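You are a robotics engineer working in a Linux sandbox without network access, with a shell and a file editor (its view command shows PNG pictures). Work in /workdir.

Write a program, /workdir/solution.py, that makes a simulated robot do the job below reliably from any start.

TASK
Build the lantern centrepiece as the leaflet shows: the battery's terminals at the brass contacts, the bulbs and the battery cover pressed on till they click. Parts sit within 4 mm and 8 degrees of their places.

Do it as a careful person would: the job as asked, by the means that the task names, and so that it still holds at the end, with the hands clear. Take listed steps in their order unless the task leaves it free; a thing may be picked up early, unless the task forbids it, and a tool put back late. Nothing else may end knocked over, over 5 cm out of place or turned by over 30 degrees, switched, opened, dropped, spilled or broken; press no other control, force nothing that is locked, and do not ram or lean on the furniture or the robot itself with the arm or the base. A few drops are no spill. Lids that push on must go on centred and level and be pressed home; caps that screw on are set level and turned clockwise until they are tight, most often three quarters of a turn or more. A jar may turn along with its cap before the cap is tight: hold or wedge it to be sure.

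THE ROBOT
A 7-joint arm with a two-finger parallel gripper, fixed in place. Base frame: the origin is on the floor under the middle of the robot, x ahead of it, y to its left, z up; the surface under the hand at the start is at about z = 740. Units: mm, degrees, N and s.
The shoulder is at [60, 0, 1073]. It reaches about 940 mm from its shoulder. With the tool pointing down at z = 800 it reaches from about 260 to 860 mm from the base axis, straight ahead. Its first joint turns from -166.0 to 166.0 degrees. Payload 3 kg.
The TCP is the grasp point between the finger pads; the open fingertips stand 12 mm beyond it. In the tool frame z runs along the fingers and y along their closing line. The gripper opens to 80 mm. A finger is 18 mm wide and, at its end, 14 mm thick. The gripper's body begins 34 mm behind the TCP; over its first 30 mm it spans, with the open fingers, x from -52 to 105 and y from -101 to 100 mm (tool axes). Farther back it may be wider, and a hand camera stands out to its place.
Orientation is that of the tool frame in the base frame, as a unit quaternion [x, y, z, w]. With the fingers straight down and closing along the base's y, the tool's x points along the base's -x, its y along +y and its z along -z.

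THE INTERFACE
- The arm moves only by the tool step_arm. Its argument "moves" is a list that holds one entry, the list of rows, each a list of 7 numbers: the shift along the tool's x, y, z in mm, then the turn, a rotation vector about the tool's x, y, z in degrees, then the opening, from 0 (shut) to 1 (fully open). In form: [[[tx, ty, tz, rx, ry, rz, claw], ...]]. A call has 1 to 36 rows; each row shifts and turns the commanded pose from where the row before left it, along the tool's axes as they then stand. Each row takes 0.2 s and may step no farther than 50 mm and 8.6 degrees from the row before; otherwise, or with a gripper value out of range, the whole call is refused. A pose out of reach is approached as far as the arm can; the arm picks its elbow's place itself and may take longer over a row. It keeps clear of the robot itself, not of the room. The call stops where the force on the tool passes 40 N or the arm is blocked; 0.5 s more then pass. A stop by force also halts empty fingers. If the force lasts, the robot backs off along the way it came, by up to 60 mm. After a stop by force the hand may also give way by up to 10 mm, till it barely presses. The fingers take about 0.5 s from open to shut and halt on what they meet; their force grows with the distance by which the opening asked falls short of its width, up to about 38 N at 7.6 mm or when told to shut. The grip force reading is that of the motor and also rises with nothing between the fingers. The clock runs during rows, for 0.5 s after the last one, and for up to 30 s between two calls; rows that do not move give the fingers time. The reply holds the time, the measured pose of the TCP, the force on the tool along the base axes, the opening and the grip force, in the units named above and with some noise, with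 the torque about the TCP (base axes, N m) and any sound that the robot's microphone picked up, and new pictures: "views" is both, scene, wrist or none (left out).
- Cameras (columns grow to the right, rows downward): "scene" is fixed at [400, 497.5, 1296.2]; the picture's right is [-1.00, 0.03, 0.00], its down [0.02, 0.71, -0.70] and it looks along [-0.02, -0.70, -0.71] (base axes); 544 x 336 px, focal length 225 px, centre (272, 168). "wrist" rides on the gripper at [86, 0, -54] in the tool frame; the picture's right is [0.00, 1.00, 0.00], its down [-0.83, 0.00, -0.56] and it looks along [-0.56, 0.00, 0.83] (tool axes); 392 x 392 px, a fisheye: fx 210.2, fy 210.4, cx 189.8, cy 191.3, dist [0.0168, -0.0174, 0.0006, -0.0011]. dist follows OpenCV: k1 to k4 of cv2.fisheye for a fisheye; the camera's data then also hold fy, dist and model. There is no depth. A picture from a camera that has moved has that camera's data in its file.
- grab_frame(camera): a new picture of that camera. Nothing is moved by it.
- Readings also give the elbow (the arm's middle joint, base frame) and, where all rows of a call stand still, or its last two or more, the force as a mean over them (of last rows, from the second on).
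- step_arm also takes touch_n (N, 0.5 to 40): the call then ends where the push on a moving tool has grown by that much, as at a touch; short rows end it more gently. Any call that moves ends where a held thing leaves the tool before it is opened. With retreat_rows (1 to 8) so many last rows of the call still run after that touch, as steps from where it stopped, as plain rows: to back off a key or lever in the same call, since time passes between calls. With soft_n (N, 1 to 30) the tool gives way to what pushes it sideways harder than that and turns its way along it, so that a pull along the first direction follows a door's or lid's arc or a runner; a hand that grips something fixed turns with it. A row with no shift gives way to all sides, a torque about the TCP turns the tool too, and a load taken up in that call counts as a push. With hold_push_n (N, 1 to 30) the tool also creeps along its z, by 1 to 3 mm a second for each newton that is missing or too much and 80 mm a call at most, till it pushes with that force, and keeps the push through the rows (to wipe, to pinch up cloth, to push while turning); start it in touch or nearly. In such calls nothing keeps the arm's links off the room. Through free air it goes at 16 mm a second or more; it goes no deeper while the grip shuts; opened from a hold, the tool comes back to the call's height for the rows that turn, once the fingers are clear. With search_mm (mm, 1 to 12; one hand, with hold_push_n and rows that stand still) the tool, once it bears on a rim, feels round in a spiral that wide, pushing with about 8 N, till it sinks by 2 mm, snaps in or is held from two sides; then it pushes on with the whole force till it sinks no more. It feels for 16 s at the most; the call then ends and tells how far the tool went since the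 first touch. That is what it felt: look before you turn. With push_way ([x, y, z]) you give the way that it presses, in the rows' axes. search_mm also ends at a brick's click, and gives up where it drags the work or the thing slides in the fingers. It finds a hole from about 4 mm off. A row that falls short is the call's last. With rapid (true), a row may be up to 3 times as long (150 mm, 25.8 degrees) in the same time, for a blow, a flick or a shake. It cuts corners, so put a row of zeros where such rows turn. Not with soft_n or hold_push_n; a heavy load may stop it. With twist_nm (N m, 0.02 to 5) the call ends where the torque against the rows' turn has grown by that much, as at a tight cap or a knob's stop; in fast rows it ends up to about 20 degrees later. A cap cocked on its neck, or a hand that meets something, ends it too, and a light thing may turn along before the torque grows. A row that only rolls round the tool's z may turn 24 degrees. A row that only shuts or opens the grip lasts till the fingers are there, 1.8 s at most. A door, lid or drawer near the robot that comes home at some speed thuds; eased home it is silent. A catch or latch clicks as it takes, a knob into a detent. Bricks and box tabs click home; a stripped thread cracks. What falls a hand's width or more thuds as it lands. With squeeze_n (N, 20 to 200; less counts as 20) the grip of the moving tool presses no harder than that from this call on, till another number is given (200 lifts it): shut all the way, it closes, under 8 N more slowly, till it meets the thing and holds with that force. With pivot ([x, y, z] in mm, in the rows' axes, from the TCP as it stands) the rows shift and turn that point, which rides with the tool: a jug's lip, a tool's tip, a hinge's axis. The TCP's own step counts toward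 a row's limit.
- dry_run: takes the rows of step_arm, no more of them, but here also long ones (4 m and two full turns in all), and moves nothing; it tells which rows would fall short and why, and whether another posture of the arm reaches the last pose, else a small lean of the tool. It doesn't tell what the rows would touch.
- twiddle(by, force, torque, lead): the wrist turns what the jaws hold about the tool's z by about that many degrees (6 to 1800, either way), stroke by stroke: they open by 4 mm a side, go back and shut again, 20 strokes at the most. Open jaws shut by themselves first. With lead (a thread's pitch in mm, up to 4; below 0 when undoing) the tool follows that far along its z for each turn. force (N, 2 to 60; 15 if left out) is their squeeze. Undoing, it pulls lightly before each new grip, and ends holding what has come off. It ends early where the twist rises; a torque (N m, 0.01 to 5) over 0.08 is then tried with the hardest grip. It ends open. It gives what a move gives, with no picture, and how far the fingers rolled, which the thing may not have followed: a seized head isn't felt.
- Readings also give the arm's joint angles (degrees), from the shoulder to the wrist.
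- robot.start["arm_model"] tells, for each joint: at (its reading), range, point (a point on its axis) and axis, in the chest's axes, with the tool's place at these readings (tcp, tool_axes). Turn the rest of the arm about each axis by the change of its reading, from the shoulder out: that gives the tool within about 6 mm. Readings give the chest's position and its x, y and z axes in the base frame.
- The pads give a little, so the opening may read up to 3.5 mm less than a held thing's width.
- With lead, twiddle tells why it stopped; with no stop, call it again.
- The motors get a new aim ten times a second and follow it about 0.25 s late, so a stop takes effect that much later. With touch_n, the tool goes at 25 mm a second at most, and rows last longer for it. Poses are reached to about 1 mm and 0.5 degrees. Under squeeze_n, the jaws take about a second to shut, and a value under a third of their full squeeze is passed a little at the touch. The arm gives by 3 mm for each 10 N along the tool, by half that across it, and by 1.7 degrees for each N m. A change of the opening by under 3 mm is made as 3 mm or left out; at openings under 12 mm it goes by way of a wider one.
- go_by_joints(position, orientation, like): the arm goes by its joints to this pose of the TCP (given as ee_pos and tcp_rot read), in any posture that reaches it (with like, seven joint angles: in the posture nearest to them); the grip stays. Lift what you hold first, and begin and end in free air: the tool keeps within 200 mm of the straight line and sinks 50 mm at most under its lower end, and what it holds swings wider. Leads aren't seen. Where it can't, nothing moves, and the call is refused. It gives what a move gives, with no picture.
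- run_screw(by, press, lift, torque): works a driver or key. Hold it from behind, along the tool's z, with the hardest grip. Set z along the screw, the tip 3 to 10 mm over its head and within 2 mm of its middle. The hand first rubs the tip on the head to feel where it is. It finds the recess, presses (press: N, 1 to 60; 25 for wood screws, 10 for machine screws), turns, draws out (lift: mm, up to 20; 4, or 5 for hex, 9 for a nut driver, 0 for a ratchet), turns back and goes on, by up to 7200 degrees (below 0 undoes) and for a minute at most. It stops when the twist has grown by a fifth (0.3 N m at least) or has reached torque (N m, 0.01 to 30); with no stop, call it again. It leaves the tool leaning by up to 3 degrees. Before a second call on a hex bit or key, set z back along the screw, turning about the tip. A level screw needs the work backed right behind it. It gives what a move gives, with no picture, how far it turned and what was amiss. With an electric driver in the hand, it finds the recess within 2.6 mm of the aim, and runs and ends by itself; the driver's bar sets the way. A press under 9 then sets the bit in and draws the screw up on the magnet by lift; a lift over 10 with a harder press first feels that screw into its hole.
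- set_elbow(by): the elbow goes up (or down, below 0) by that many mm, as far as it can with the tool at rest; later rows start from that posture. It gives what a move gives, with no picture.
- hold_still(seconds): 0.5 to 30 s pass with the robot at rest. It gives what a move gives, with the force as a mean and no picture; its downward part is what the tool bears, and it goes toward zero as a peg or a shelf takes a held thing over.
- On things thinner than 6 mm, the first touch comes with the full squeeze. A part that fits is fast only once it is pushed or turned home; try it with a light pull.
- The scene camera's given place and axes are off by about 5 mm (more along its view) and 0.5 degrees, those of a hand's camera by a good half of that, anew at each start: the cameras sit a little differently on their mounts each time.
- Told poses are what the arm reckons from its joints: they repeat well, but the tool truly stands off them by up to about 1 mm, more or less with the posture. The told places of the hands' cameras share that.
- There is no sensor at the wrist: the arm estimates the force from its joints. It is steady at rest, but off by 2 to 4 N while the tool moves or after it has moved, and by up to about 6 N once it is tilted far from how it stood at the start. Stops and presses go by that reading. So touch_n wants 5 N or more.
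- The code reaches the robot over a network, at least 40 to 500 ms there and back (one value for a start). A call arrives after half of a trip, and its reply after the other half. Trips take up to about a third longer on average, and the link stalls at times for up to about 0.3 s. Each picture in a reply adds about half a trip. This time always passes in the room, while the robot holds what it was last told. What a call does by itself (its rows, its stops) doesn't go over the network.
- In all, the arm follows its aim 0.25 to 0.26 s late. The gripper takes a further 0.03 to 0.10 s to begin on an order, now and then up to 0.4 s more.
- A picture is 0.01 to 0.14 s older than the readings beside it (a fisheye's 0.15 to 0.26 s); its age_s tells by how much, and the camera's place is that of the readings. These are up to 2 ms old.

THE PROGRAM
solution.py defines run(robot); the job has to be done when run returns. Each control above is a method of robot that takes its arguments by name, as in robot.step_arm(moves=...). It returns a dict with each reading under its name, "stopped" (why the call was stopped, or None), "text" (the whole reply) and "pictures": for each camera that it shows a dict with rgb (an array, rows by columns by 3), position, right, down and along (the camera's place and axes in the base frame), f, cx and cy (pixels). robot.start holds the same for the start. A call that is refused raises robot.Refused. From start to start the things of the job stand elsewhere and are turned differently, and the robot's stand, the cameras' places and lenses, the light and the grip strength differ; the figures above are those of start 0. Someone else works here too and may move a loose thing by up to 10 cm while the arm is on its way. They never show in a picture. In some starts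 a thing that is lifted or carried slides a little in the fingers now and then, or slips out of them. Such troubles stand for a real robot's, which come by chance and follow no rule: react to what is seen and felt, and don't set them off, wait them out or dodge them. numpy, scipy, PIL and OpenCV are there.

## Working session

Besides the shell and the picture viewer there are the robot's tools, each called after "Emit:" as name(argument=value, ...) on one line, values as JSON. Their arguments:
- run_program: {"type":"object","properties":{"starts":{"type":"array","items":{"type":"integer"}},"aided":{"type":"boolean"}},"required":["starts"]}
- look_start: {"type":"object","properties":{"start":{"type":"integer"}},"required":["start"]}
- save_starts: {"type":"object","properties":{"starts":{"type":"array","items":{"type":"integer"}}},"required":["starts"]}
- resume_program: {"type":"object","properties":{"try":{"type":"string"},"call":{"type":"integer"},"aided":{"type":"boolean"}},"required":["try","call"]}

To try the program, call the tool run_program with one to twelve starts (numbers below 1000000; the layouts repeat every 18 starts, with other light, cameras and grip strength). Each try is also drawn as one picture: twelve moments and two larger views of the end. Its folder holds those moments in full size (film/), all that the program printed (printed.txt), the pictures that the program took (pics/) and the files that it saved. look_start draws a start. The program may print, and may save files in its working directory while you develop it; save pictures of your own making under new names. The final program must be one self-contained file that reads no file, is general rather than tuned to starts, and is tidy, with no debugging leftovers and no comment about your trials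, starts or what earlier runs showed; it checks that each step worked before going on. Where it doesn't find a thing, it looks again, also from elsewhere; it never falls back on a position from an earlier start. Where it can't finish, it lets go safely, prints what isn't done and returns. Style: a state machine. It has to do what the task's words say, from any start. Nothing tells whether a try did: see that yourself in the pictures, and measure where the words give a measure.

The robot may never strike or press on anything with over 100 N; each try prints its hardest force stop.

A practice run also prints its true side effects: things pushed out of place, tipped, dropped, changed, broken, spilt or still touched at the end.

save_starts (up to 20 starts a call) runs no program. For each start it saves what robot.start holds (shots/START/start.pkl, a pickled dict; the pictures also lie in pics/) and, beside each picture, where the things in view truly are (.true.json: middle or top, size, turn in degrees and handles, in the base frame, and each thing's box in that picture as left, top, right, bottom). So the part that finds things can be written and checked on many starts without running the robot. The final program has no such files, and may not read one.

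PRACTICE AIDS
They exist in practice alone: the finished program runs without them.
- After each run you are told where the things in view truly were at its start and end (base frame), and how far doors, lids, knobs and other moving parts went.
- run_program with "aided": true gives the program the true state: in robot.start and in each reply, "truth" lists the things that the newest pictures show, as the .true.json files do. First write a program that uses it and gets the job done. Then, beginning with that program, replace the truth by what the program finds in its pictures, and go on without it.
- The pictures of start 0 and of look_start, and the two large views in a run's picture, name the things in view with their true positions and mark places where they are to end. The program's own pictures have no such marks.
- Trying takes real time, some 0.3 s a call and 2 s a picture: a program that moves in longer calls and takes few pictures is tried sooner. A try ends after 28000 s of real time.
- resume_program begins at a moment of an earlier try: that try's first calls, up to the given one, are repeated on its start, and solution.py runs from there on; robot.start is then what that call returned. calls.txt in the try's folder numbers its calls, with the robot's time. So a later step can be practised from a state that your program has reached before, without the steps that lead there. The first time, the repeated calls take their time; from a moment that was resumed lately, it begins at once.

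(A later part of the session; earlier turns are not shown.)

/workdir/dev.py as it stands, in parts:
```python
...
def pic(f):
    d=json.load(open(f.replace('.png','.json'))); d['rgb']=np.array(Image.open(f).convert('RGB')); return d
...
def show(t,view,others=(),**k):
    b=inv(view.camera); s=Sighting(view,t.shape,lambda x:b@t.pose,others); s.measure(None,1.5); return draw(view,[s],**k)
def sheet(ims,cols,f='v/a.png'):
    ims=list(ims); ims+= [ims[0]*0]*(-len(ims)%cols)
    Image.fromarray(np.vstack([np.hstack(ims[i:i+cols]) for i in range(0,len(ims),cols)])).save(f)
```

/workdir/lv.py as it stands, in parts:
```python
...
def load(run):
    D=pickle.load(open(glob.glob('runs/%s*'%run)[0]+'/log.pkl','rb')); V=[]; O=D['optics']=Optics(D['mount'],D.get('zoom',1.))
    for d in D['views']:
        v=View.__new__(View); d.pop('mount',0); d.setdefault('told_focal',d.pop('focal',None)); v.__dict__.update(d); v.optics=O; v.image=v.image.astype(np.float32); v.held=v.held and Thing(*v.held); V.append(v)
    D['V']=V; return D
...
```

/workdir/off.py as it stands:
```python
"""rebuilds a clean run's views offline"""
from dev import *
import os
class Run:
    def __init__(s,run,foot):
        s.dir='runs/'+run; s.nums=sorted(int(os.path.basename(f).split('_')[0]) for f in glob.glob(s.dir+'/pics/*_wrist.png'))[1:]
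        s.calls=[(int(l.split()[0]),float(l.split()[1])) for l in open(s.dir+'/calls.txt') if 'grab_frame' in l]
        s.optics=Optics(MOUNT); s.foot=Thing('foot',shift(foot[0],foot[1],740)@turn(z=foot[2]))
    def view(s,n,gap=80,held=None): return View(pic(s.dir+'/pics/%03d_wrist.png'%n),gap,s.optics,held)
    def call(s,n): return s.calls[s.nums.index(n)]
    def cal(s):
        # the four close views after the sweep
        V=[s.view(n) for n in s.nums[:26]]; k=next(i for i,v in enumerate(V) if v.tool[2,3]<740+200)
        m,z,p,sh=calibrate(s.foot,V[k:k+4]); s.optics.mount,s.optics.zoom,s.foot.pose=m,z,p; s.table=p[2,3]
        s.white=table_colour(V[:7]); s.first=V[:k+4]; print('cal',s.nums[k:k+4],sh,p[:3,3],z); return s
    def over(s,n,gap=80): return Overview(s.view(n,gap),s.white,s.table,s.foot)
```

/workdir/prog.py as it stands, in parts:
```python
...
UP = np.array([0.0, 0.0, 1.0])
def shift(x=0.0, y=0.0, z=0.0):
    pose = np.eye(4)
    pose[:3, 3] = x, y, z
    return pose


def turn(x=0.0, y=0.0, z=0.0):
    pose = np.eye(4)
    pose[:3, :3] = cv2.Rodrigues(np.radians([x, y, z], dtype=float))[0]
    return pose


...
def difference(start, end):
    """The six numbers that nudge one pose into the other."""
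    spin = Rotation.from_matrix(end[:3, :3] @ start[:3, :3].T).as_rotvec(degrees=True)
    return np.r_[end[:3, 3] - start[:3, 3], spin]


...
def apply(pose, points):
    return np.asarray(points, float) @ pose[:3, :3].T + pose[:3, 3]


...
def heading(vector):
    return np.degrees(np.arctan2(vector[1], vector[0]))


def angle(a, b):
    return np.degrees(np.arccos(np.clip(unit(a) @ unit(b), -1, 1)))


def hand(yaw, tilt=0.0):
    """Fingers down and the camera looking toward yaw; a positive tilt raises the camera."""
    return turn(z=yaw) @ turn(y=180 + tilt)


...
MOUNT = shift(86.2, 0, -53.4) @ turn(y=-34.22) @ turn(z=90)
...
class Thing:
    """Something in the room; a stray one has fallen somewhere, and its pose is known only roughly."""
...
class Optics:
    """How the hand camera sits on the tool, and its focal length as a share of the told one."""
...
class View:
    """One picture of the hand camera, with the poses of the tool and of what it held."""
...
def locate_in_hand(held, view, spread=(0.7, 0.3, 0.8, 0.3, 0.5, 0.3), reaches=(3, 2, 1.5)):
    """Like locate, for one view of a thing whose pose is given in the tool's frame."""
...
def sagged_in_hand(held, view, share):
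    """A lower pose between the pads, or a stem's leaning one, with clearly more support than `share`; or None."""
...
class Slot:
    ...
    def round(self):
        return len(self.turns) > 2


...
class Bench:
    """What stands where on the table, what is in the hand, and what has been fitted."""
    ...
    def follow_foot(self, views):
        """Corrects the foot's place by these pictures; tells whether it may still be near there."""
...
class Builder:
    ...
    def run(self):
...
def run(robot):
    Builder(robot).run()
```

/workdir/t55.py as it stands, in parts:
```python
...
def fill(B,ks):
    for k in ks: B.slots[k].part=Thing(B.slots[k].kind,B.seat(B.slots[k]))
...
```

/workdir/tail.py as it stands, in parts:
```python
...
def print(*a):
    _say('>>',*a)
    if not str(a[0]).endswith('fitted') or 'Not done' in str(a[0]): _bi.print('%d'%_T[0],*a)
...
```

View /workdir/v/b.png

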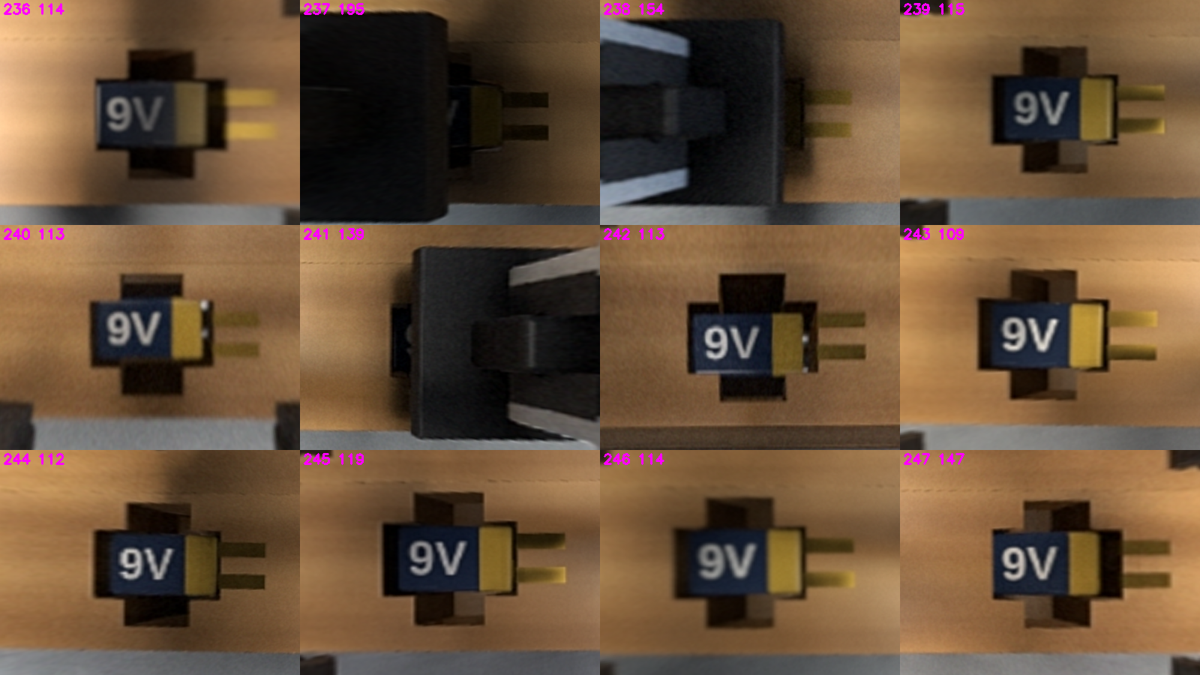

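View /workdir/v/a.png

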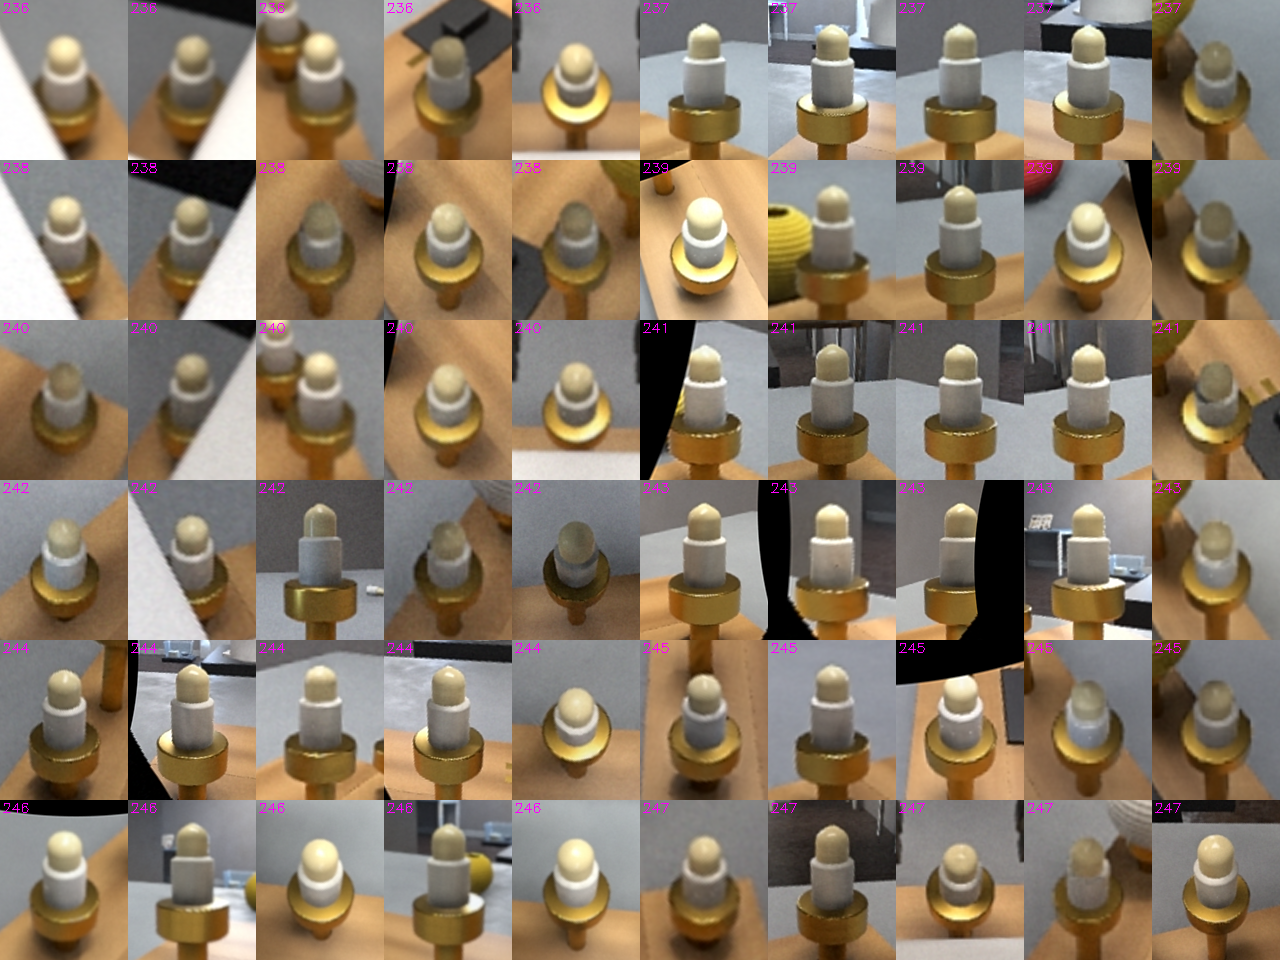

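```bash
cd /workdir && export OMP_NUM_THREADS=1 OPENBLAS_NUM_THREADS=1 && python t70.py 038 "{237:(605,138,-99),238:(442,150,-179),241:(570,73,99)}" && cp v/a.png v/b.png && python - <<'EOF'
from dev import *
for run,foot,lo,hi in(('038_start236',(465,115,176),330,640),('038_start246',(591,67,-88),620,760)):
    F=shift(*foot[:2],740)@turn(z=foot[2]); o=[]
    for f in sorted(glob.glob('runs/%s/pics/*_wrist.png'%run),key=lambda f:int(f.split('/')[-1].split('_')[0])):
        n=int(f.split('/')[-1].split('_')[0])
        if lo<n<hi:
            v=View(pic(f),50,Optics(MOUNT)); o.append('%d:%s'%(n,apply(inv(F),v.tool[:3,3]).round().astype(int).tolist()))
    print(run,' '.join(o).replace(', ',','))
EOF
```

```text
038_start236 333:[71,30,110] 340:[71,30,109] 347:[70,29,110] 355:[72,31,110] 362:[71,31,110] 369:[72,29,110] 373:[70,30,144] 377:[70,30,112] 384:[71,30,111] 391:[69,29,111] 398:[72,30,111] 407:[70,31,111] 415:[71,28,112] 424:[69,28,112] 432:[72,31,115] 436:[36,142,236] 439:[98,39,235] 443:[113,-80,235] 447:[38,177,236] 450:[99,39,236] 453:[137,-107,235] 458:[169,514,261] 461:[34,383,260] 464:[-34,208,260] 468:[-20,20,261] 471:[71,-145,261] 474:[223,-256,261] 477:[408,-292,261] 481:[189,-478,290] 484:[35,-404,290] 487:[-94,-292,290] 490:[-189,-150,290] 493:[-245,12,290] 497:[-257,182,290] 500:[-225,350,290] 503:[-150,503,290] 506:[-38,632,290] 510:[37,178,235] 513:[99,39,235] 516:[137,-107,235] 520:[39,188,235] 524:[95,49,235] 527:[129,-98,235] 531:[39,191,235] 534:[95,51,235] 537:[126,-96,235] 543:[302,603,260] 546:[117,521,261] 549:[-16,368,260] 552:[-73,172,260] 555:[-41,-30,260] 558:[73,-198,260] 561:[247,-302,261] 565:[212,-522,290] 568:[46,-451,290] 571:[-95,-342,290] 574:[-203,-198,290] 578:[-271,-31,291] 581:[-294,147,291] 584:[-269,326,290] 587:[-199,492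,291] 590:[-88,634,290] 594:[37,108,235] 597:[99,40,236] 600:[93,-51,236] 603:[37,119,235] 606:[95,49,236] 610:[87,-43,235] 614:[77,28,156] 617:[78,27,83] 625:[77,28,156] 629:[-5,-167,158] 639:[-48,-54,235]
038_start246 623:[3,40,143] 630:[3,42,142] 637:[3,38,142] 644:[4,39,142] 652:[2,40,142] 659:[3,42,142] 675:[2,38,161] 681:[470,67,135] 684:[470,67,60] 692:[469,67,134] 696:[-139,31,154] 699:[-140,30,120] 707:[-140,30,120] 713:[397,-151,135] 716:[396,-152,60] 727:[427,-295,234] 730:[320,-236,234] 733:[252,-135,235] 737:[367,-141,138] 740:[368,-141,64] 747:[369,-142,137] 751:[140,32,154] 754:[140,31,121]
```

View /workdir/v/b.png

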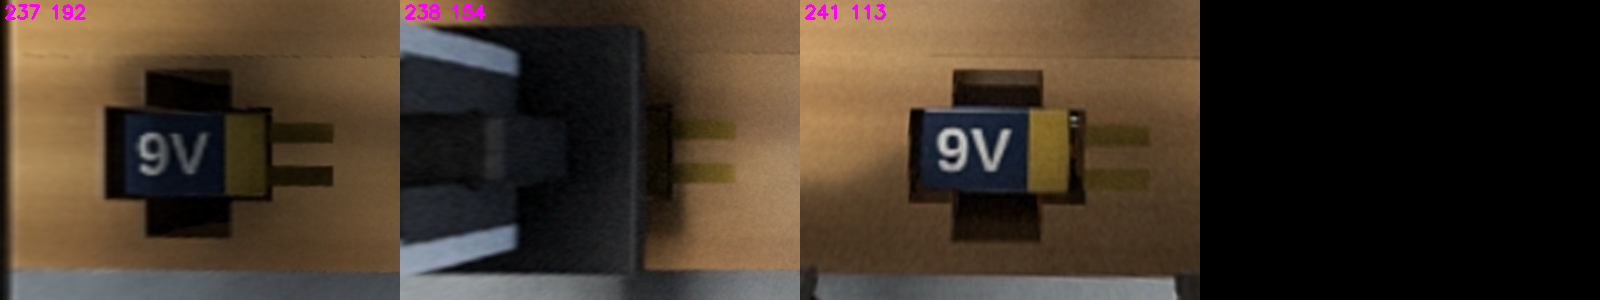

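```bash
cd /workdir && export OMP_NUM_THREADS=1 OPENBLAS_NUM_THREADS=1 && ls runs/038_start238/pics | grep -E "^1[0-5].*png" | tr '\n' ' '; ls runs/038_start236/pics | grep -E "^3[0-3].*png" | tr '\n' ' '; python - <<'EOF'
from dev import *
ims=[]
def add(run,n,c=(196,230),h=130):
    im=np.array(Image.open('runs/%s/pics/%03d_wrist.png'%(run,n)).convert('RGB'))[max(c[1]-h,0):c[1]+h,c[0]-h:c[0]+h]; im=cv2.resize(im,(300,300),interpolation=cv2.INTER_CUBIC); cv2.putText(im,'%s %d'%(run[-3:],n),(4,16),0,.55,(255,0,255),2); ims.append(im)
N=sorted(int(f.split('/')[-1].split('_')[0]) for f in glob.glob('runs/038_start236/pics/*_wrist.png'))
pre=[n for n in N if n<333][-3:]
for n in pre+[340,362,369,373,377,398,415,424,432,614,617,625]: add('038_start236',n)
for n in (716,730,737,740): add('038_start246',n)
N=sorted(int(f.split('/')[-1].split('_')[0]) for f in glob.glob('runs/038_start238/pics/*_wrist.png'))
add('038_start238',[n for n in N if n<154][-5],(196,190))
sheet(ims,5)
EOF
```

```text
100_wrist.png 104_wrist.png 112_wrist.png 119_wrist.png 128_wrist.png 134_wrist.png 138_wrist.png 147_wrist.png 151_wrist.png 154_wrist.png 305_wrist.png 313_wrist.png 316_wrist.png 324_wrist.png 330_wrist.png 333_wrist.png 
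```

View /workdir/v/a.png

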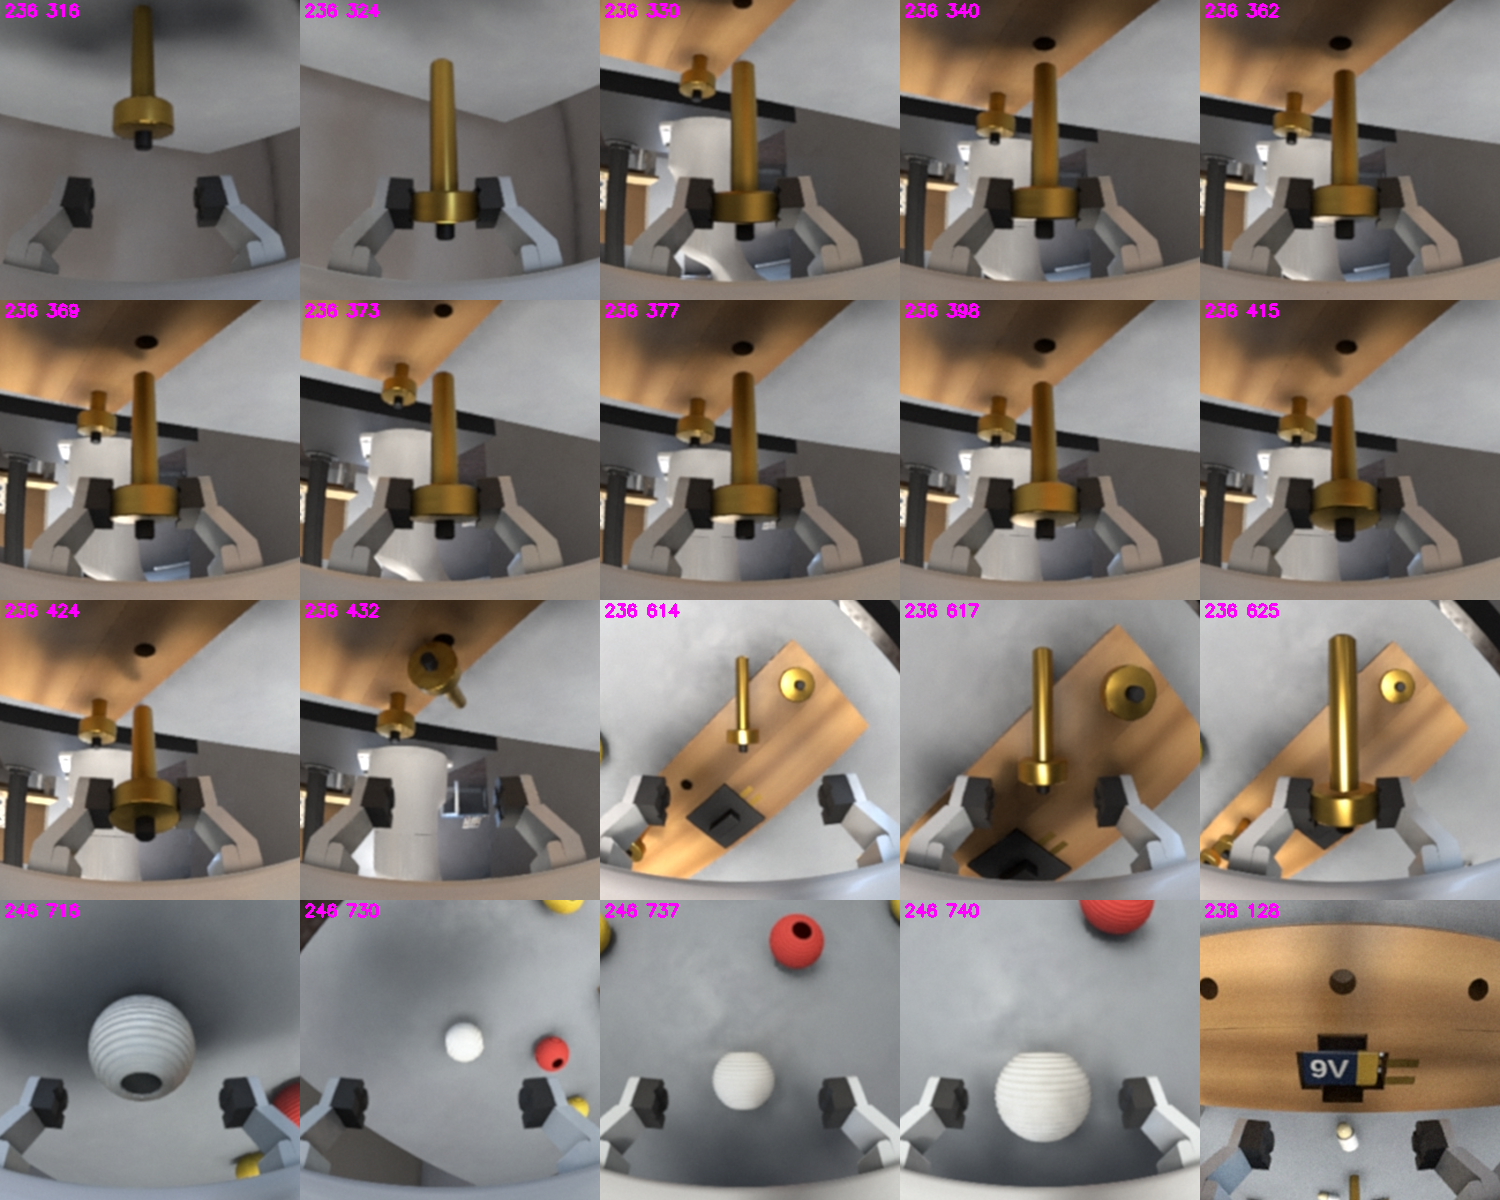

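```bash
cd /workdir && export OMP_NUM_THREADS=1 OPENBLAS_NUM_THREADS=1 && cat > t75.py <<'EOF'
from t55 import *
R=Run('038_start236',(465,115,176)).cal(); print(difference(MOUNT,R.optics.mount))
B=Bench(); B.foot=R.foot; B.table=R.table; fill(B,range(5)); K='medium stem'
v=R.view(316,46); tilt=angle(v.tool[:3,2],-UP)*np.sign(v.tool[2,0]); print('tilt',tilt, v.tool[:3,3])
h=Thing(K,inv(shift(z=70)@hand(0,round(tilt)))); ims=[]; h0=h
for n in [n for n in R.nums if 320<n<430]:
    v=R.view(n,26.5,h)
    if n>=330: B.follow_foot([v])
    Fi=inv(B.foot.pose)
    p,s=locate_in_hand(h0,v); low=sagged_in_hand(h0,v,s)
    C=[locate_in_hand(Thing(K,turn(y=a)@h0.pose),v,(1,.3,1,.5,2,.5),(4,2.5,1.5)) for a in range(-40,41,4)]; p2,s2=max(C,key=lambda e:e[1])
    print(n,'nom %.2f'%s,difference(h0.pose,p).round(1)[[0,1,2,4]],'sag',None if low is None else difference(h0.pose,low).round(1)[[0,1,2,4]],'| best %.2f'%s2,difference(h0.pose,p2).round(1)[[0,1,2,3,4]],'tip',(Fi@v.tool@p)[:3,3].round(1),(Fi@v.tool@p2)[:3,3].round(1))
    if n in(324,333,340,362,398,424): ims+=[show(Thing(K,v.tool@p),v,size=330),show(Thing(K,v.tool@p2),v,size=330)]
sheet(ims,4)
EOF
python t75.py
```

```text
cal [67, 71, 74, 78] 0.9196564599056879 [464.74 115.75 740.87] 0.9978302344989537
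[ 1.46 -0.84 -0.13 -0.39 -0.29  0.03]
tilt -32.01146236662672 [818.14 443.34 849.11]
324 nom 0.71 [-0.3 -0.5 -0.5 -0. ] sag None | best 0.78 [-1.4 -0.7  0.1  0.4 -0.9] tip [-330.  -351.2  112.2] [-331.2 -351.9  112.3]
330 nom 0.73 [-0.1 -0.2 -0.5  0. ] sag None | best 0.81 [-3.2 -0.2  0.8  0.1 -2.7] tip [70.4 30.7 72.3] [73.3 32.3 72.9]
333 nom 0.73 [-0.1 -0.2 -0.5  0. ] sag None | best 0.82 [-3.3 -0.2  0.9  0.1 -2.8] tip [70.2 30.4 39.5] [73.2 32.  40. ]
340 nom 0.60 [ 0.2  0.3  0.7 -0.1] sag None | best 0.77 [-5.6  0.6  3.3 -0.4 -5.7] tip [70.9 30.7 37.9] [76.2 34.2 38.7]
347 nom 0.55 [-0.   0.2 -0.1 -0. ] sag None | best 0.77 [-7.6  0.5  4.  -0.4 -7.3] tip [70.2 29.9 38.8] [77.5 34.5 39.4]
355 nom 0.54 [-0.1  0.2  0.2 -0.1] sag [-8.8  0.6  4.4 -8.2] | best 0.76 [-9.5  0.4  4.7 -0.3 -9.2] tip [72.6 31.8 38.7] [81.5 37.3 39.9]
362 nom 0.48 [-0.2  0.1  0.1 -0.1] sag [-10.5   0.6   4.9  -9.7] | best 0.78 [-10.5   0.4   5.   -0.2  -9.6] tip [70.4 32.5 38.8] [80.1 38.4 40. ]
369 nom 0.46 [-0.2  0.  -0.1 -0.1] sag [-4.1  0.1  3.9 -3.9] | best 0.79 [-12.6   0.2   6.   -0.2 -11.7] tip [72.5 30.1 38.9] [84.3 37.1 40.4]
373 nom 0.50 [-0.3  0.  -0.4 -0. ] sag [-12.6  -0.2   5.8 -12. ] | best 0.82 [-12.9  -0.1   6.1   0.1 -12. ] tip [65.7 27.9 74.1] [78.  34.8 74.3]
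377 nom 0.44 [-0.1  0.1 -0.3  0. ] sag [-0.7 -0.   2.8 -0.8] | best 0.83 [-12.8  -0.1   6.    0.  -11.8] tip [65.  28.  41.9] [77.4 34.9 42.3]
384 nom 0.39 [ 0.1 -0.1  0.2 -0. ] sag [ 0.  -1.1  2.8 -0.3] | best 0.80 [-16.1  -0.3   6.9   0.2 -14.8] tip [66.8 28.2 40.2] [82.1 36.7 41.9]
391 nom 0.41 [ 0.1 -0.   0.5 -0.1] sag [-2.1 -1.2  4.3 -2. ] | best 0.83 [-18.9  -0.3   7.7   0.2 -16.9] tip [65.3 27.3 40.1] [82.9 37.1 42.8]
398 nom 0.35 [-0.1 -0.1  0.1 -0.1] sag [ 0.8 -1.6  2.9 -0.2] | best 0.79 [-20.8  -0.3   8.3   0.2 -18.6] tip [68.5 28.6 40.2] [87.9 39.3 43. ]
407 nom 0.35 [ 0.1  0.1  0.2 -0. ] sag [-11.6  -0.5   7.3 -10.7] | best 0.79 [-26.1  -0.4   9.1   0.3 -22.9] tip [66.2 29.1 40.3] [90.  42.4 44.9]
415 nom 0.30 [-0.2  0.2 -0.3 -0. ] sag None | best 0.81 [-31.1  -0.3   9.6   0.2 -27. ] tip [67.  27.  41.6] [94.8 42.7 47.6]
424 nom 0.29 [-0.   0.1  0.1 -0. ] sag None | best 0.78 [-38.5  -0.3   9.7   0.2 -32.9] tip [64.7 26.7 40.9] [98.2 45.4 50.5]
```

View /workdir/v/a.png

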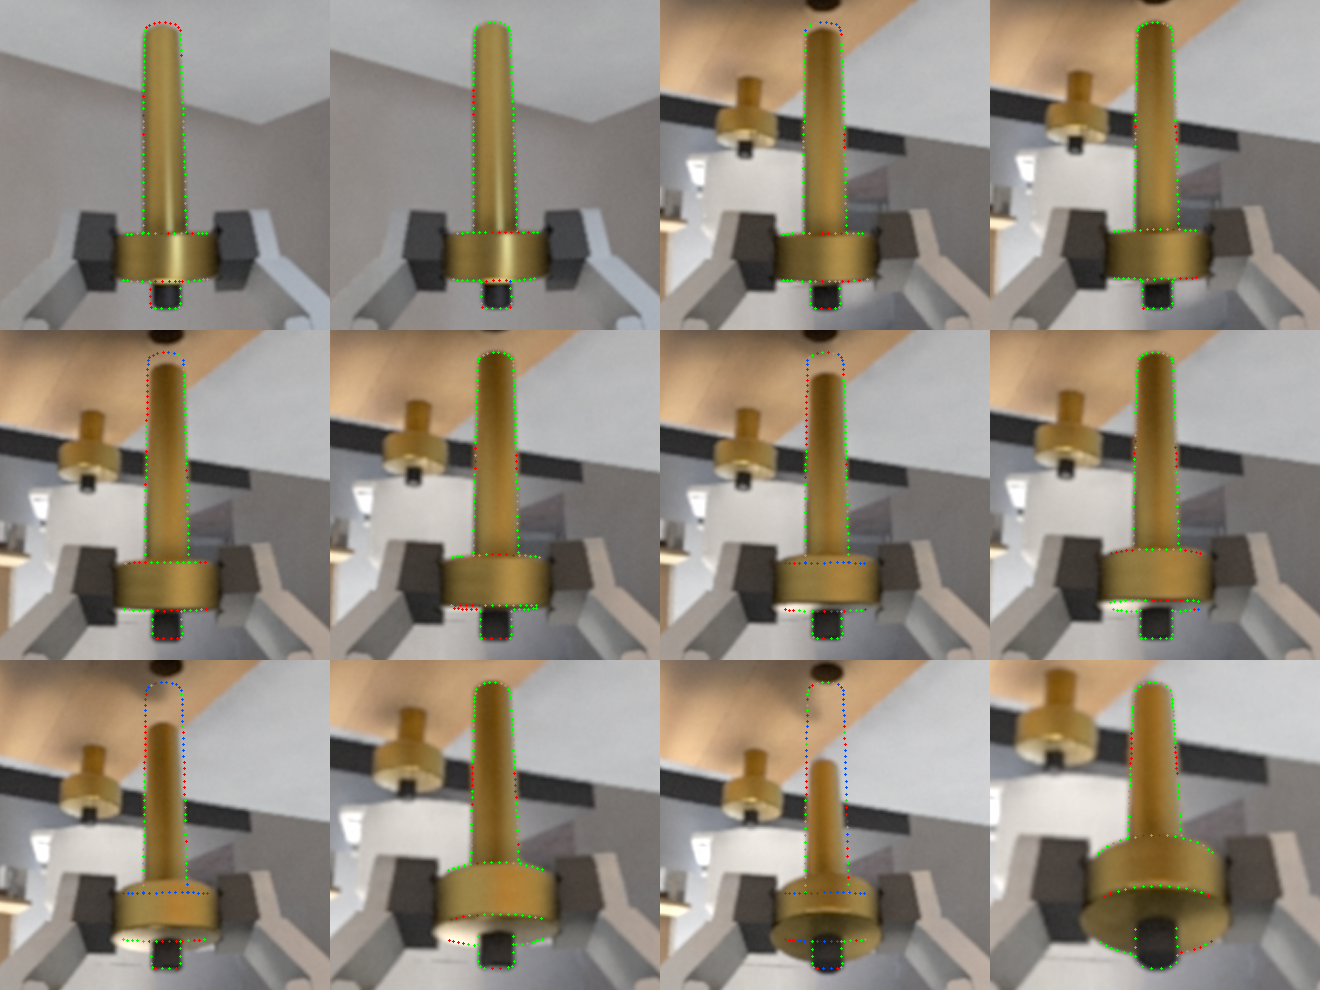

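```bash
cd /workdir && export OMP_NUM_THREADS=1 OPENBLAS_NUM_THREADS=1 && ls runs/*/log.pkl | cut -d/ -f2 | cut -c1-3 | sort | uniq -c | tr '\n' ' '; cat > t76.py <<'EOF'
"""collects the logged in-hand views of stems, with the truth"""
from lv import *
H=[]
for f in sorted(glob.glob('runs/0[23]*/log.pkl')):
    run=f.split('/')[1]
    if int(run[:3])<24: continue
    try: D=load(run)
    except Exception as e: print(run,e); continue
    L=[e for e in D['log'] if e[0]=='hold']
    for i,e in enumerate(L):
        if 'stem' not in e[2]: continue
        v=D['V'][e[5][-1]]; c=Thing(e[2],v.tool@e[4]).centre
        tr=[t for t in v.truth or [] if t['name']==e[2] and norm(np.array(t['centre'])-c)<25]
        v.image=v.image.astype(np.uint8); p=apply(inv(D_foot:=[x for x in D['log'] if x[0]=='state' and x[1]>=e[1]][0][3][0][1]),(v.tool@e[4])[:3,3])
        H.append((run,v,Thing(e[2],e[3]),tr[0] if tr else None,p))
print(len(H),sum(h[3] is not None for h in H)); print([h[3] for h in H if h[3]][:2]); pickle.dump(H,open('v/sh.pkl','wb'))
EOF
python t76.py
```

```text
      1 010       6 011       3 012       4 013       7 014       2 016       1 017       1 018       4 019      12 020       1 021       4 022       4 023       6 024       6 025       5 026      12 027       6 028       2 029       2 031       1 032       1 033      12 034       1 035       1 037 662 662
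[{'name': 'medium stem', 'centre': [823.0, 256.0, 893.0], 'size': [28.0, 28.0, 83.0], 'yaw': -25.0, 'tilt': 0, 'foot_top_z': [851.0, 934.0]}, {'name': 'medium stem', 'centre': [506.0, -180.0, 868.0], 'size': [28.0, 28.0, 83.0], 'yaw': -77.0, 'tilt': 0, 'foot_top_z': [826.0, 909.0]}]
```

```bash
cd /workdir && export OMP_NUM_THREADS=1 OPENBLAS_NUM_THREADS=1 && cat > t77.py <<'EOF'
from lv import *
H=pickle.load(open('v/sh.pkl','rb')); part=int(sys.argv[1]); out=[]
for i,(run,v,h,tr,p) in enumerate(H):
    if i%2!=part: continue
    v.image=v.image.astype(np.float32)
    p0,s0=locate_in_hand(h,v); t=time.process_time()
    C={a:locate_in_hand(Thing(h.kind,turn(y=a)@h.pose),v,(1,.3,1,.5,2,.5),(4,2.5,1.5)) for a in range(-12,13,3)}
    C2={a:locate_in_hand(Thing(h.kind,turn(y=a)@h.pose),v) for a in np.arange(-12,12.1,1.5)}
    out.append((i,run,v.idx,h,v.tool,tr,p,(p0,s0),C,C2))
pickle.dump(out,open('v/so%d.pkl'%part,'wb'))
EOF
(python t77.py 0 & python t77.py 1; wait); cat > t78.py <<'EOF'
from lv import *
O=sorted(pickle.load(open('v/so0.pkl','rb'))+pickle.load(open('v/so1.pkl','rb')),key=lambda e:e[0])
rows=[]
for i,run,idx,h,tool,tr,p,(p0,s0),C,C2 in O:
    rel=round(heading([-h.pose[2,2],h.pose[0,2]])); r=[]
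    for pose,s in((p0,s0),max(C.values(),key=lambda e:e[1]),max(C2.values(),key=lambda e:e[1])):
        W=tool@pose; r+=[s,difference(h.pose,pose)[4],angle(W[:3,2],UP)-tr['tilt'],norm((Thing(h.kind,W).centre-tr['centre'])[:2]),norm((W-tool@p0)[:2,3])]
    rows.append([i,rel,tr['tilt']]+r)
A=np.array(rows); np.save('v/sa.npy',A)
for lo,hi in((-180,-45),(-45,-25),(-25,-5),(-5,5),(5,18),(18,180)):
    B=A[(A[:,1]>lo)&(A[:,1]<=hi)&(A[:,3]>.3)]
    print('rel',lo,hi,len(B))
    for k,n in enumerate(('nominal','soft','grid')):
        X=B[:,3+5*k:8+5*k]
        if len(B): print('   %-8s sup %.2f lean med %.1f |90| %.1f |98| %.1f  tilterr 90 %.1f max %.1f  centre err med %.1f 90 %.1f tipmove 90 %.1f'%(n,np.median(X[:,0]),np.median(X[:,1]),*np.percentile(abs(X[:,1]),(90,98)),np.percentile(abs(X[:,2]),90),abs(X[:,2]).max(),*np.percentile(X[:,3],(50,90)),np.percentile(X[:,4],90)))
EOF
python t78.py
```

```text
rel -180 -45 9
   nominal  sup 0.71 lean med -0.1 |90| 0.1 |98| 0.1  tilterr 90 1.9 max 2.7  centre err med 0.7 90 1.8 tipmove 90 0.0
   soft     sup 0.77 lean med -1.1 |90| 4.0 |98| 4.1  tilterr 90 2.2 max 2.3  centre err med 0.5 90 1.3 tipmove 90 4.4
   grid     sup 0.72 lean med -0.0 |90| 1.5 |98| 1.5  tilterr 90 1.9 max 2.7  centre err med 0.6 90 2.0 tipmove 90 1.3
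rel -45 -25 87
   nominal  sup 0.73 lean med -0.0 |90| 0.1 |98| 0.1  tilterr 90 0.7 max 0.9  centre err med 1.0 90 1.8 tipmove 90 0.0
   soft     sup 0.77 lean med -0.6 |90| 2.3 |98| 2.8  tilterr 90 2.4 max 6.0  centre err med 0.9 90 1.8 tipmove 90 2.7
   grid     sup 0.75 lean med -1.3 |90| 1.5 |98| 3.1  tilterr 90 1.7 max 6.1  centre err med 0.9 90 1.7 tipmove 90 2.4
rel -25 -5 118
   nominal  sup 0.75 lean med -0.0 |90| 0.1 |98| 0.1  tilterr 90 0.8 max 2.9  centre err med 0.8 90 1.3 tipmove 90 0.0
   soft     sup 0.79 lean med -0.2 |90| 1.4 |98| 3.2  tilterr 90 1.1 max 5.8  centre err med 0.7 90 1.1 tipmove 90 1.3
   grid     sup 0.77 lean med -0.0 |90| 1.5 |98| 4.4  tilterr 90 1.4 max 10.3  centre err med 0.7 90 1.3 tipmove 90 1.4
rel -5 5 375
   nominal  sup 0.81 lean med -0.0 |90| 0.1 |98| 0.2  tilterr 90 0.8 max 1.0  centre err med 0.7 90 1.3 tipmove 90 0.0
   soft     sup 0.83 lean med -0.1 |90| 0.7 |98| 2.0  tilterr 90 0.8 max 4.3  centre err med 0.8 90 1.3 tipmove 90 0.6
   grid     sup 0.81 lean med -0.0 |90| 1.5 |98| 1.5  tilterr 90 1.3 max 2.8  centre err med 0.7 90 1.3 tipmove 90 1.3
rel 5 18 55
   nominal  sup 0.77 lean med -0.0 |90| 0.2 |98| 0.2  tilterr 90 0.7 max 1.6  centre err med 1.0 90 1.6 tipmove 90 0.0
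   soft     sup 0.79 lean med 0.0 |90| 1.0 |98| 3.1  tilterr 90 1.0 max 3.4  centre err med 1.0 90 1.8 tipmove 90 0.9
   grid     sup 0.77 lean med -0.0 |90| 1.4 |98| 3.0  tilterr 90 1.0 max 3.1  centre err med 1.0 90 1.7 tipmove 90 1.0
rel 18 180 15
   nominal  sup 0.72 lean med -0.0 |90| 0.1 |98| 0.1  tilterr 90 0.9 max 1.0  centre err med 1.6 90 2.2 tipmove 90 0.0
   soft     sup 0.78 lean med -0.5 |90| 3.1 |98| 3.2  tilterr 90 2.2 max 2.5  centre err med 1.9 90 3.4 tipmove 90 3.8
   grid     sup 0.78 lean med -0.1 |90| 3.0 |98| 9.5  tilterr 90 2.1 max 10.9  centre err med 1.8 90 2.9 tipmove 90 3.8
```

```bash
cd /workdir && export OMP_NUM_THREADS=1 OPENBLAS_NUM_THREADS=1 && cat > t79.py <<'EOF'
from lv import *
O=sorted(pickle.load(open('v/so0.pkl','rb'))+pickle.load(open('v/so1.pkl','rb')),key=lambda e:e[0]); G=[]
for i,run,idx,h,tool,tr,p,(p0,s0),C,C2 in O:
    rel=round(heading([-h.pose[2,2],h.pose[0,2]])); pose,s=max(C.values(),key=lambda e:e[1]); G.append(s-s0)
    if s-s0>.085 or tr['tilt']>1 and abs(angle((tool@p0)[:3,2],UP)-tr['tilt'])>1.5:
        e=[norm(Thing(h.kind,tool@q).centre-tr['centre']) for q in(p0,pose)]
        print(run,idx,h.kind[:3],'rel',rel,'%.2f %.2f'%(s0,s),difference(h.pose,pose).round(1)[[0,1,2,4]],'tilt nom %.1f got %.1f true %d'%(angle((tool@p0)[:3,2],UP),angle((tool@pose)[:3,2],UP),tr['tilt']),'err %.1f %.1f'%tuple(e),'z',round(p[2]))
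print(np.percentile(G,(50,90,95,98)))
EOF
python t79.py
```

```text
024_start100 70 sho rel -12 0.62 0.73 [-1.9  0.4 -0.3 -1.7] tilt nom 0.2 got 1.7 true 1 err 1.6 1.1 z 112
024_start100 98 sho rel 0 0.23 0.29 [-7.5  0.1 -0.5 -9.3] tilt nom 30.2 got 22.0 true 12 err 17.2 15.6 z 113
024_start100 99 sho rel 0 0.27 0.36 [ -9.2   0.1  -0.8 -11.8] tilt nom 0.1 got 11.7 true 17 err 18.2 16.5 z 86
024_start100 112 sho rel 90 0.69 0.77 [-0.2  0.1  0.7  1.8] tilt nom 77.9 got 76.2 true 78 err 1.2 0.9 z 93
024_start100 119 sho rel 60 0.61 0.76 [-1.9 -0.1 -2.6 -2.7] tilt nom 0.1 got 2.8 true 1 err 1.8 2.9 z 72
024_start100 120 sho rel 60 0.57 0.72 [-1.9 -0.1 -2.5 -2.7] tilt nom 0.1 got 2.7 true 1 err 2.2 3.2 z 39
024_start95 116 med rel 0 0.75 0.85 [-0.6  0.9 -0.4 -0.2] tilt nom 0.1 got 0.3 true 1 err 1.1 1.1 z 112
024_start95 117 med rel 0 0.74 0.83 [-0.8  0.8 -0.4 -0.5] tilt nom 0.1 got 0.4 true 1 err 0.8 0.9 z 73
024_start98 77 med rel -12 0.72 0.82 [-0.3  0.8 -0.8  0.4] tilt nom 0.1 got 0.4 true 1 err 0.6 0.6 z 112
024_start98 79 med rel -12 0.71 0.80 [-0.7  0.8 -0.6 -0.2] tilt nom 0.2 got 0.2 true 1 err 0.5 0.5 z 40
024_start99 109 med rel -32 0.69 0.78 [-2.1 -0.8  0.3 -1.8] tilt nom 0.3 got 1.8 true 1 err 1.8 1.1 z 112
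024_start99 110 med rel -32 0.68 0.80 [-2.  -0.8  0.4 -1.8] tilt nom 0.2 got 1.9 true 0 err 1.6 0.9 z 71
024_start99 111 med rel -32 0.66 0.76 [-1.9 -0.8  0.3 -1.7] tilt nom 0.2 got 1.9 true 0 err 1.7 1.1 z 40
027_start107 49 med rel 0 0.72 0.81 [ 0.  -0.9 -0.2  0. ] tilt nom 0.1 got 0.2 true 1 err 0.7 0.7 z 40
027_start107 53 med rel 47 0.70 0.80 [-2.7 -0.1 -2.8 -3.1] tilt nom 0.4 got 2.7 true 1 err 1.5 3.2 z 112
027_start107 55 med rel 47 0.67 0.76 [-2.4 -0.1 -2.8 -3.1] tilt nom 0.2 got 3.1 true 1 err 2.3 3.9 z 40
027_start109 48 med rel 0 0.68 0.77 [-1.2 -0.8 -0.9 -0.4] tilt nom 0.2 got 0.5 true 1 err 1.4 1.6 z 72
027_start109 49 med rel 0 0.70 0.79 [-1.1 -0.9 -0.9 -0.3] tilt nom 0.2 got 0.5 true 0 err 0.9 0.9 z 40
027_start114 54 med rel -22 0.64 0.74 [-1.1  0.2 -1.  -0.4] tilt nom 0.1 got 0.4 true 0 err 0.9 0.8 z 40
027_start116 48 med rel 0 0.75 0.84 [-0.9 -0.8  0.  -0.6] tilt nom 0.3 got 0.6 true 1 err 1.0 1.2 z 73
027_start116 59 lon rel -32 0.66 0.81 [-1.2  1.3  0.5 -1.1] tilt nom 0.2 got 1.3 true 1 err 2.1 2.0 z 112
027_start116 60 lon rel -32 0.61 0.78 [-0.7  1.5  0.2 -0.6] tilt nom 0.2 got 0.5 true 1 err 1.9 1.9 z 72
027_start116 61 lon rel -32 0.64 0.78 [-1.   1.5  0.3 -0.9] tilt nom 0.5 got 1.2 true 1 err 1.8 1.8 z 40
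028_start124 39 sho rel -32 0.67 0.77 [-0.4 -0.2 -1.   0.4] tilt nom 0.1 got 0.3 true 0 err 1.0 1.3 z 113
029_start121 50 sho rel -32 0.59 0.74 [ 1.1  0.  -2.   2.7] tilt nom 0.1 got 2.6 true 0 err 0.3 0.4 z 112
029_start122 59 med rel -22 0.65 0.74 [-1.4 -0.8 -0.  -0.8] tilt nom 0.3 got 0.5 true 0 err 2.2 1.8 z 40
031_start204 52 med rel -22 0.65 0.79 [-1.   0.9 -1.1  0.1] tilt nom 0.5 got 0.5 true 1 err 1.3 1.0 z 112
031_start204 53 med rel -22 0.54 0.67 [-1.3  0.9 -0.8 -0.5] tilt nom 0.2 got 0.6 true 1 err 1.3 0.9 z 71
031_start204 54 med rel -22 0.58 0.73 [-1.3  1.  -0.7 -0.7] tilt nom 0.5 got 0.7 true 1 err 1.4 1.0 z 39
031_start208 35 sho rel -12 0.49 0.79 [-3.9 -0.2 -0.8 -3.9] tilt nom 0.1 got 3.9 true 3 err 1.6 0.6 z 72
031_start208 36 sho rel -12 0.50 0.81 [-4.  -0.1 -0.8 -3.8] tilt nom 0.1 got 3.8 true 3 err 1.4 0.6 z 39
031_start208 53 med rel -12 0.55 0.77 [ 0.3  0.   1.5 -0.6] tilt nom 0.2 got 0.8 true 0 err 2.1 1.4 z 72
032_start208 22 med rel -62 0.75 0.77 [-1.7 -0.4  4.5 -4.1] tilt nom 0.3 got 4.3 true 3 err 1.6 0.2 z 72
032_start208 23 med rel -62 0.78 0.78 [-1.5 -0.4  4.4 -4. ] tilt nom 0.2 got 4.1 true 2 err 2.0 0.6 z 39
033_start204 0 med rel 0 0.20 0.25 [-14.   -1.   -1.2 -11.8] tilt nom 0.3 got 12.0 true 4 err 5.1 7.2 z 72
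034_start212 39 sho rel 12 0.64 0.67 [ 0.5  0.  -0.3  1. ] tilt nom 0.4 got 1.1 true 2 err 1.7 1.5 z 39
034_start213 58 med rel -22 0.66 0.75 [-0.8 -0.6 -1.4  0. ] tilt nom 0.3 got 0.0 true 0 err 1.2 1.5 z 72
034_start214 39 sho rel -32 0.62 0.76 [-0.2  0.  -1.1  0.6] tilt nom 0.3 got 0.6 true 0 err 0.7 0.9 z 112
034_start217 59 lon rel 0 0.36 0.48 [ 5.8  1.4 -0.4  3.6] tilt nom 0.4 got 3.9 true 1 err 11.7 11.9 z 112
034_start218 64 med rel -53 0.59 0.68 [ 1.3  0.8 -2.5  2.4] tilt nom 82.8 got 85.3 true 83 err 2.0 2.1 z 117
034_start218 65 med rel -53 0.70 0.79 [-0.9  0.7  1.5 -1.6] tilt nom 0.1 got 1.4 true 1 err 1.0 1.0 z 72
034_start221 47 med rel 0 0.72 0.83 [-0.1  0.6 -0.4  0.5] tilt nom 0.3 got 0.8 true 1 err 0.5 0.5 z 73
034_start221 48 med rel 0 0.70 0.81 [ 0.2  0.6 -0.6  0.6] tilt nom 0.4 got 0.4 true 0 err 0.7 0.6 z 39
[0.02 0.07 0.09 0.12]
```

```bash
cd /workdir && cmp solution.py v/final_v8.py && echo same && wc -l solution.py src/*.py && python lint.py; ls
```

```text
same
  2177 solution.py
   240 src/a_geom.py
   255 src/b_view.py
   372 src/c_find.py
   121 src/d_arm.py
   276 src/e_plan.py
   372 src/f_map.py
   541 src/g_job.py
  4354 total
2177 lines
build.sh
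cam.py
d0.npy
dev.py
dims.py
drop.py
drop2.py
drop3.py
e1.py
e2.py
e3.py
ed.py
ex1.py
ex2.py
ex3.py
ex4.py
ex5.py
exlib.py
la.py
lg.sh
lint.py
lq.sh
lv.py
lw.py
lz.py
m_foot.py
m_parts.py
mc.py
mc2.py
meas.py
mkres2.py
mkres3.py
mkresume.py
mont.py
off.py
pics
prog.py
resume.py
runs
shots
solution.py
src
src_v1
src_v2
src_v3
src_v4
src_v5
src_v6
src_v7
src_v8
start0
t0.py
t1.py
t10.py
t11.py
t12.py
t13.py
t14.py
t15.py
t16.py
t17.py
t18.py
t19.py
t2.py
t20.py
t21.py
t22.py
t23.py
t24.py
t25.py
t26.py
t27.py
t28.py
t29.py
t3.py
t30.py
t31.py
t32.py
t33.py
t34.py
t35.py
t36.py
t37.py
t38.py
t39.py
t4.py
t40.py
t41.py
t42.py
t43.py
t44.py
t45.py
t46.py
t47.py
t5.py
t50.py
t51.py
t52.py
t53.py
t54.py
t55.py
t56.py
t57.py
t58.py
t59.py
t6.py
t60.py
t61.py
t62.py
t63.py
t64.py
t65.py
t66.py
t67.py
t7.py
t70.py
t70b.py
t71.py
t72.py
t73.py
t74.py
t75.py
t76.py
t77.py
t78.py
t79.py
t8.py
t9.py
tail.py
v
```

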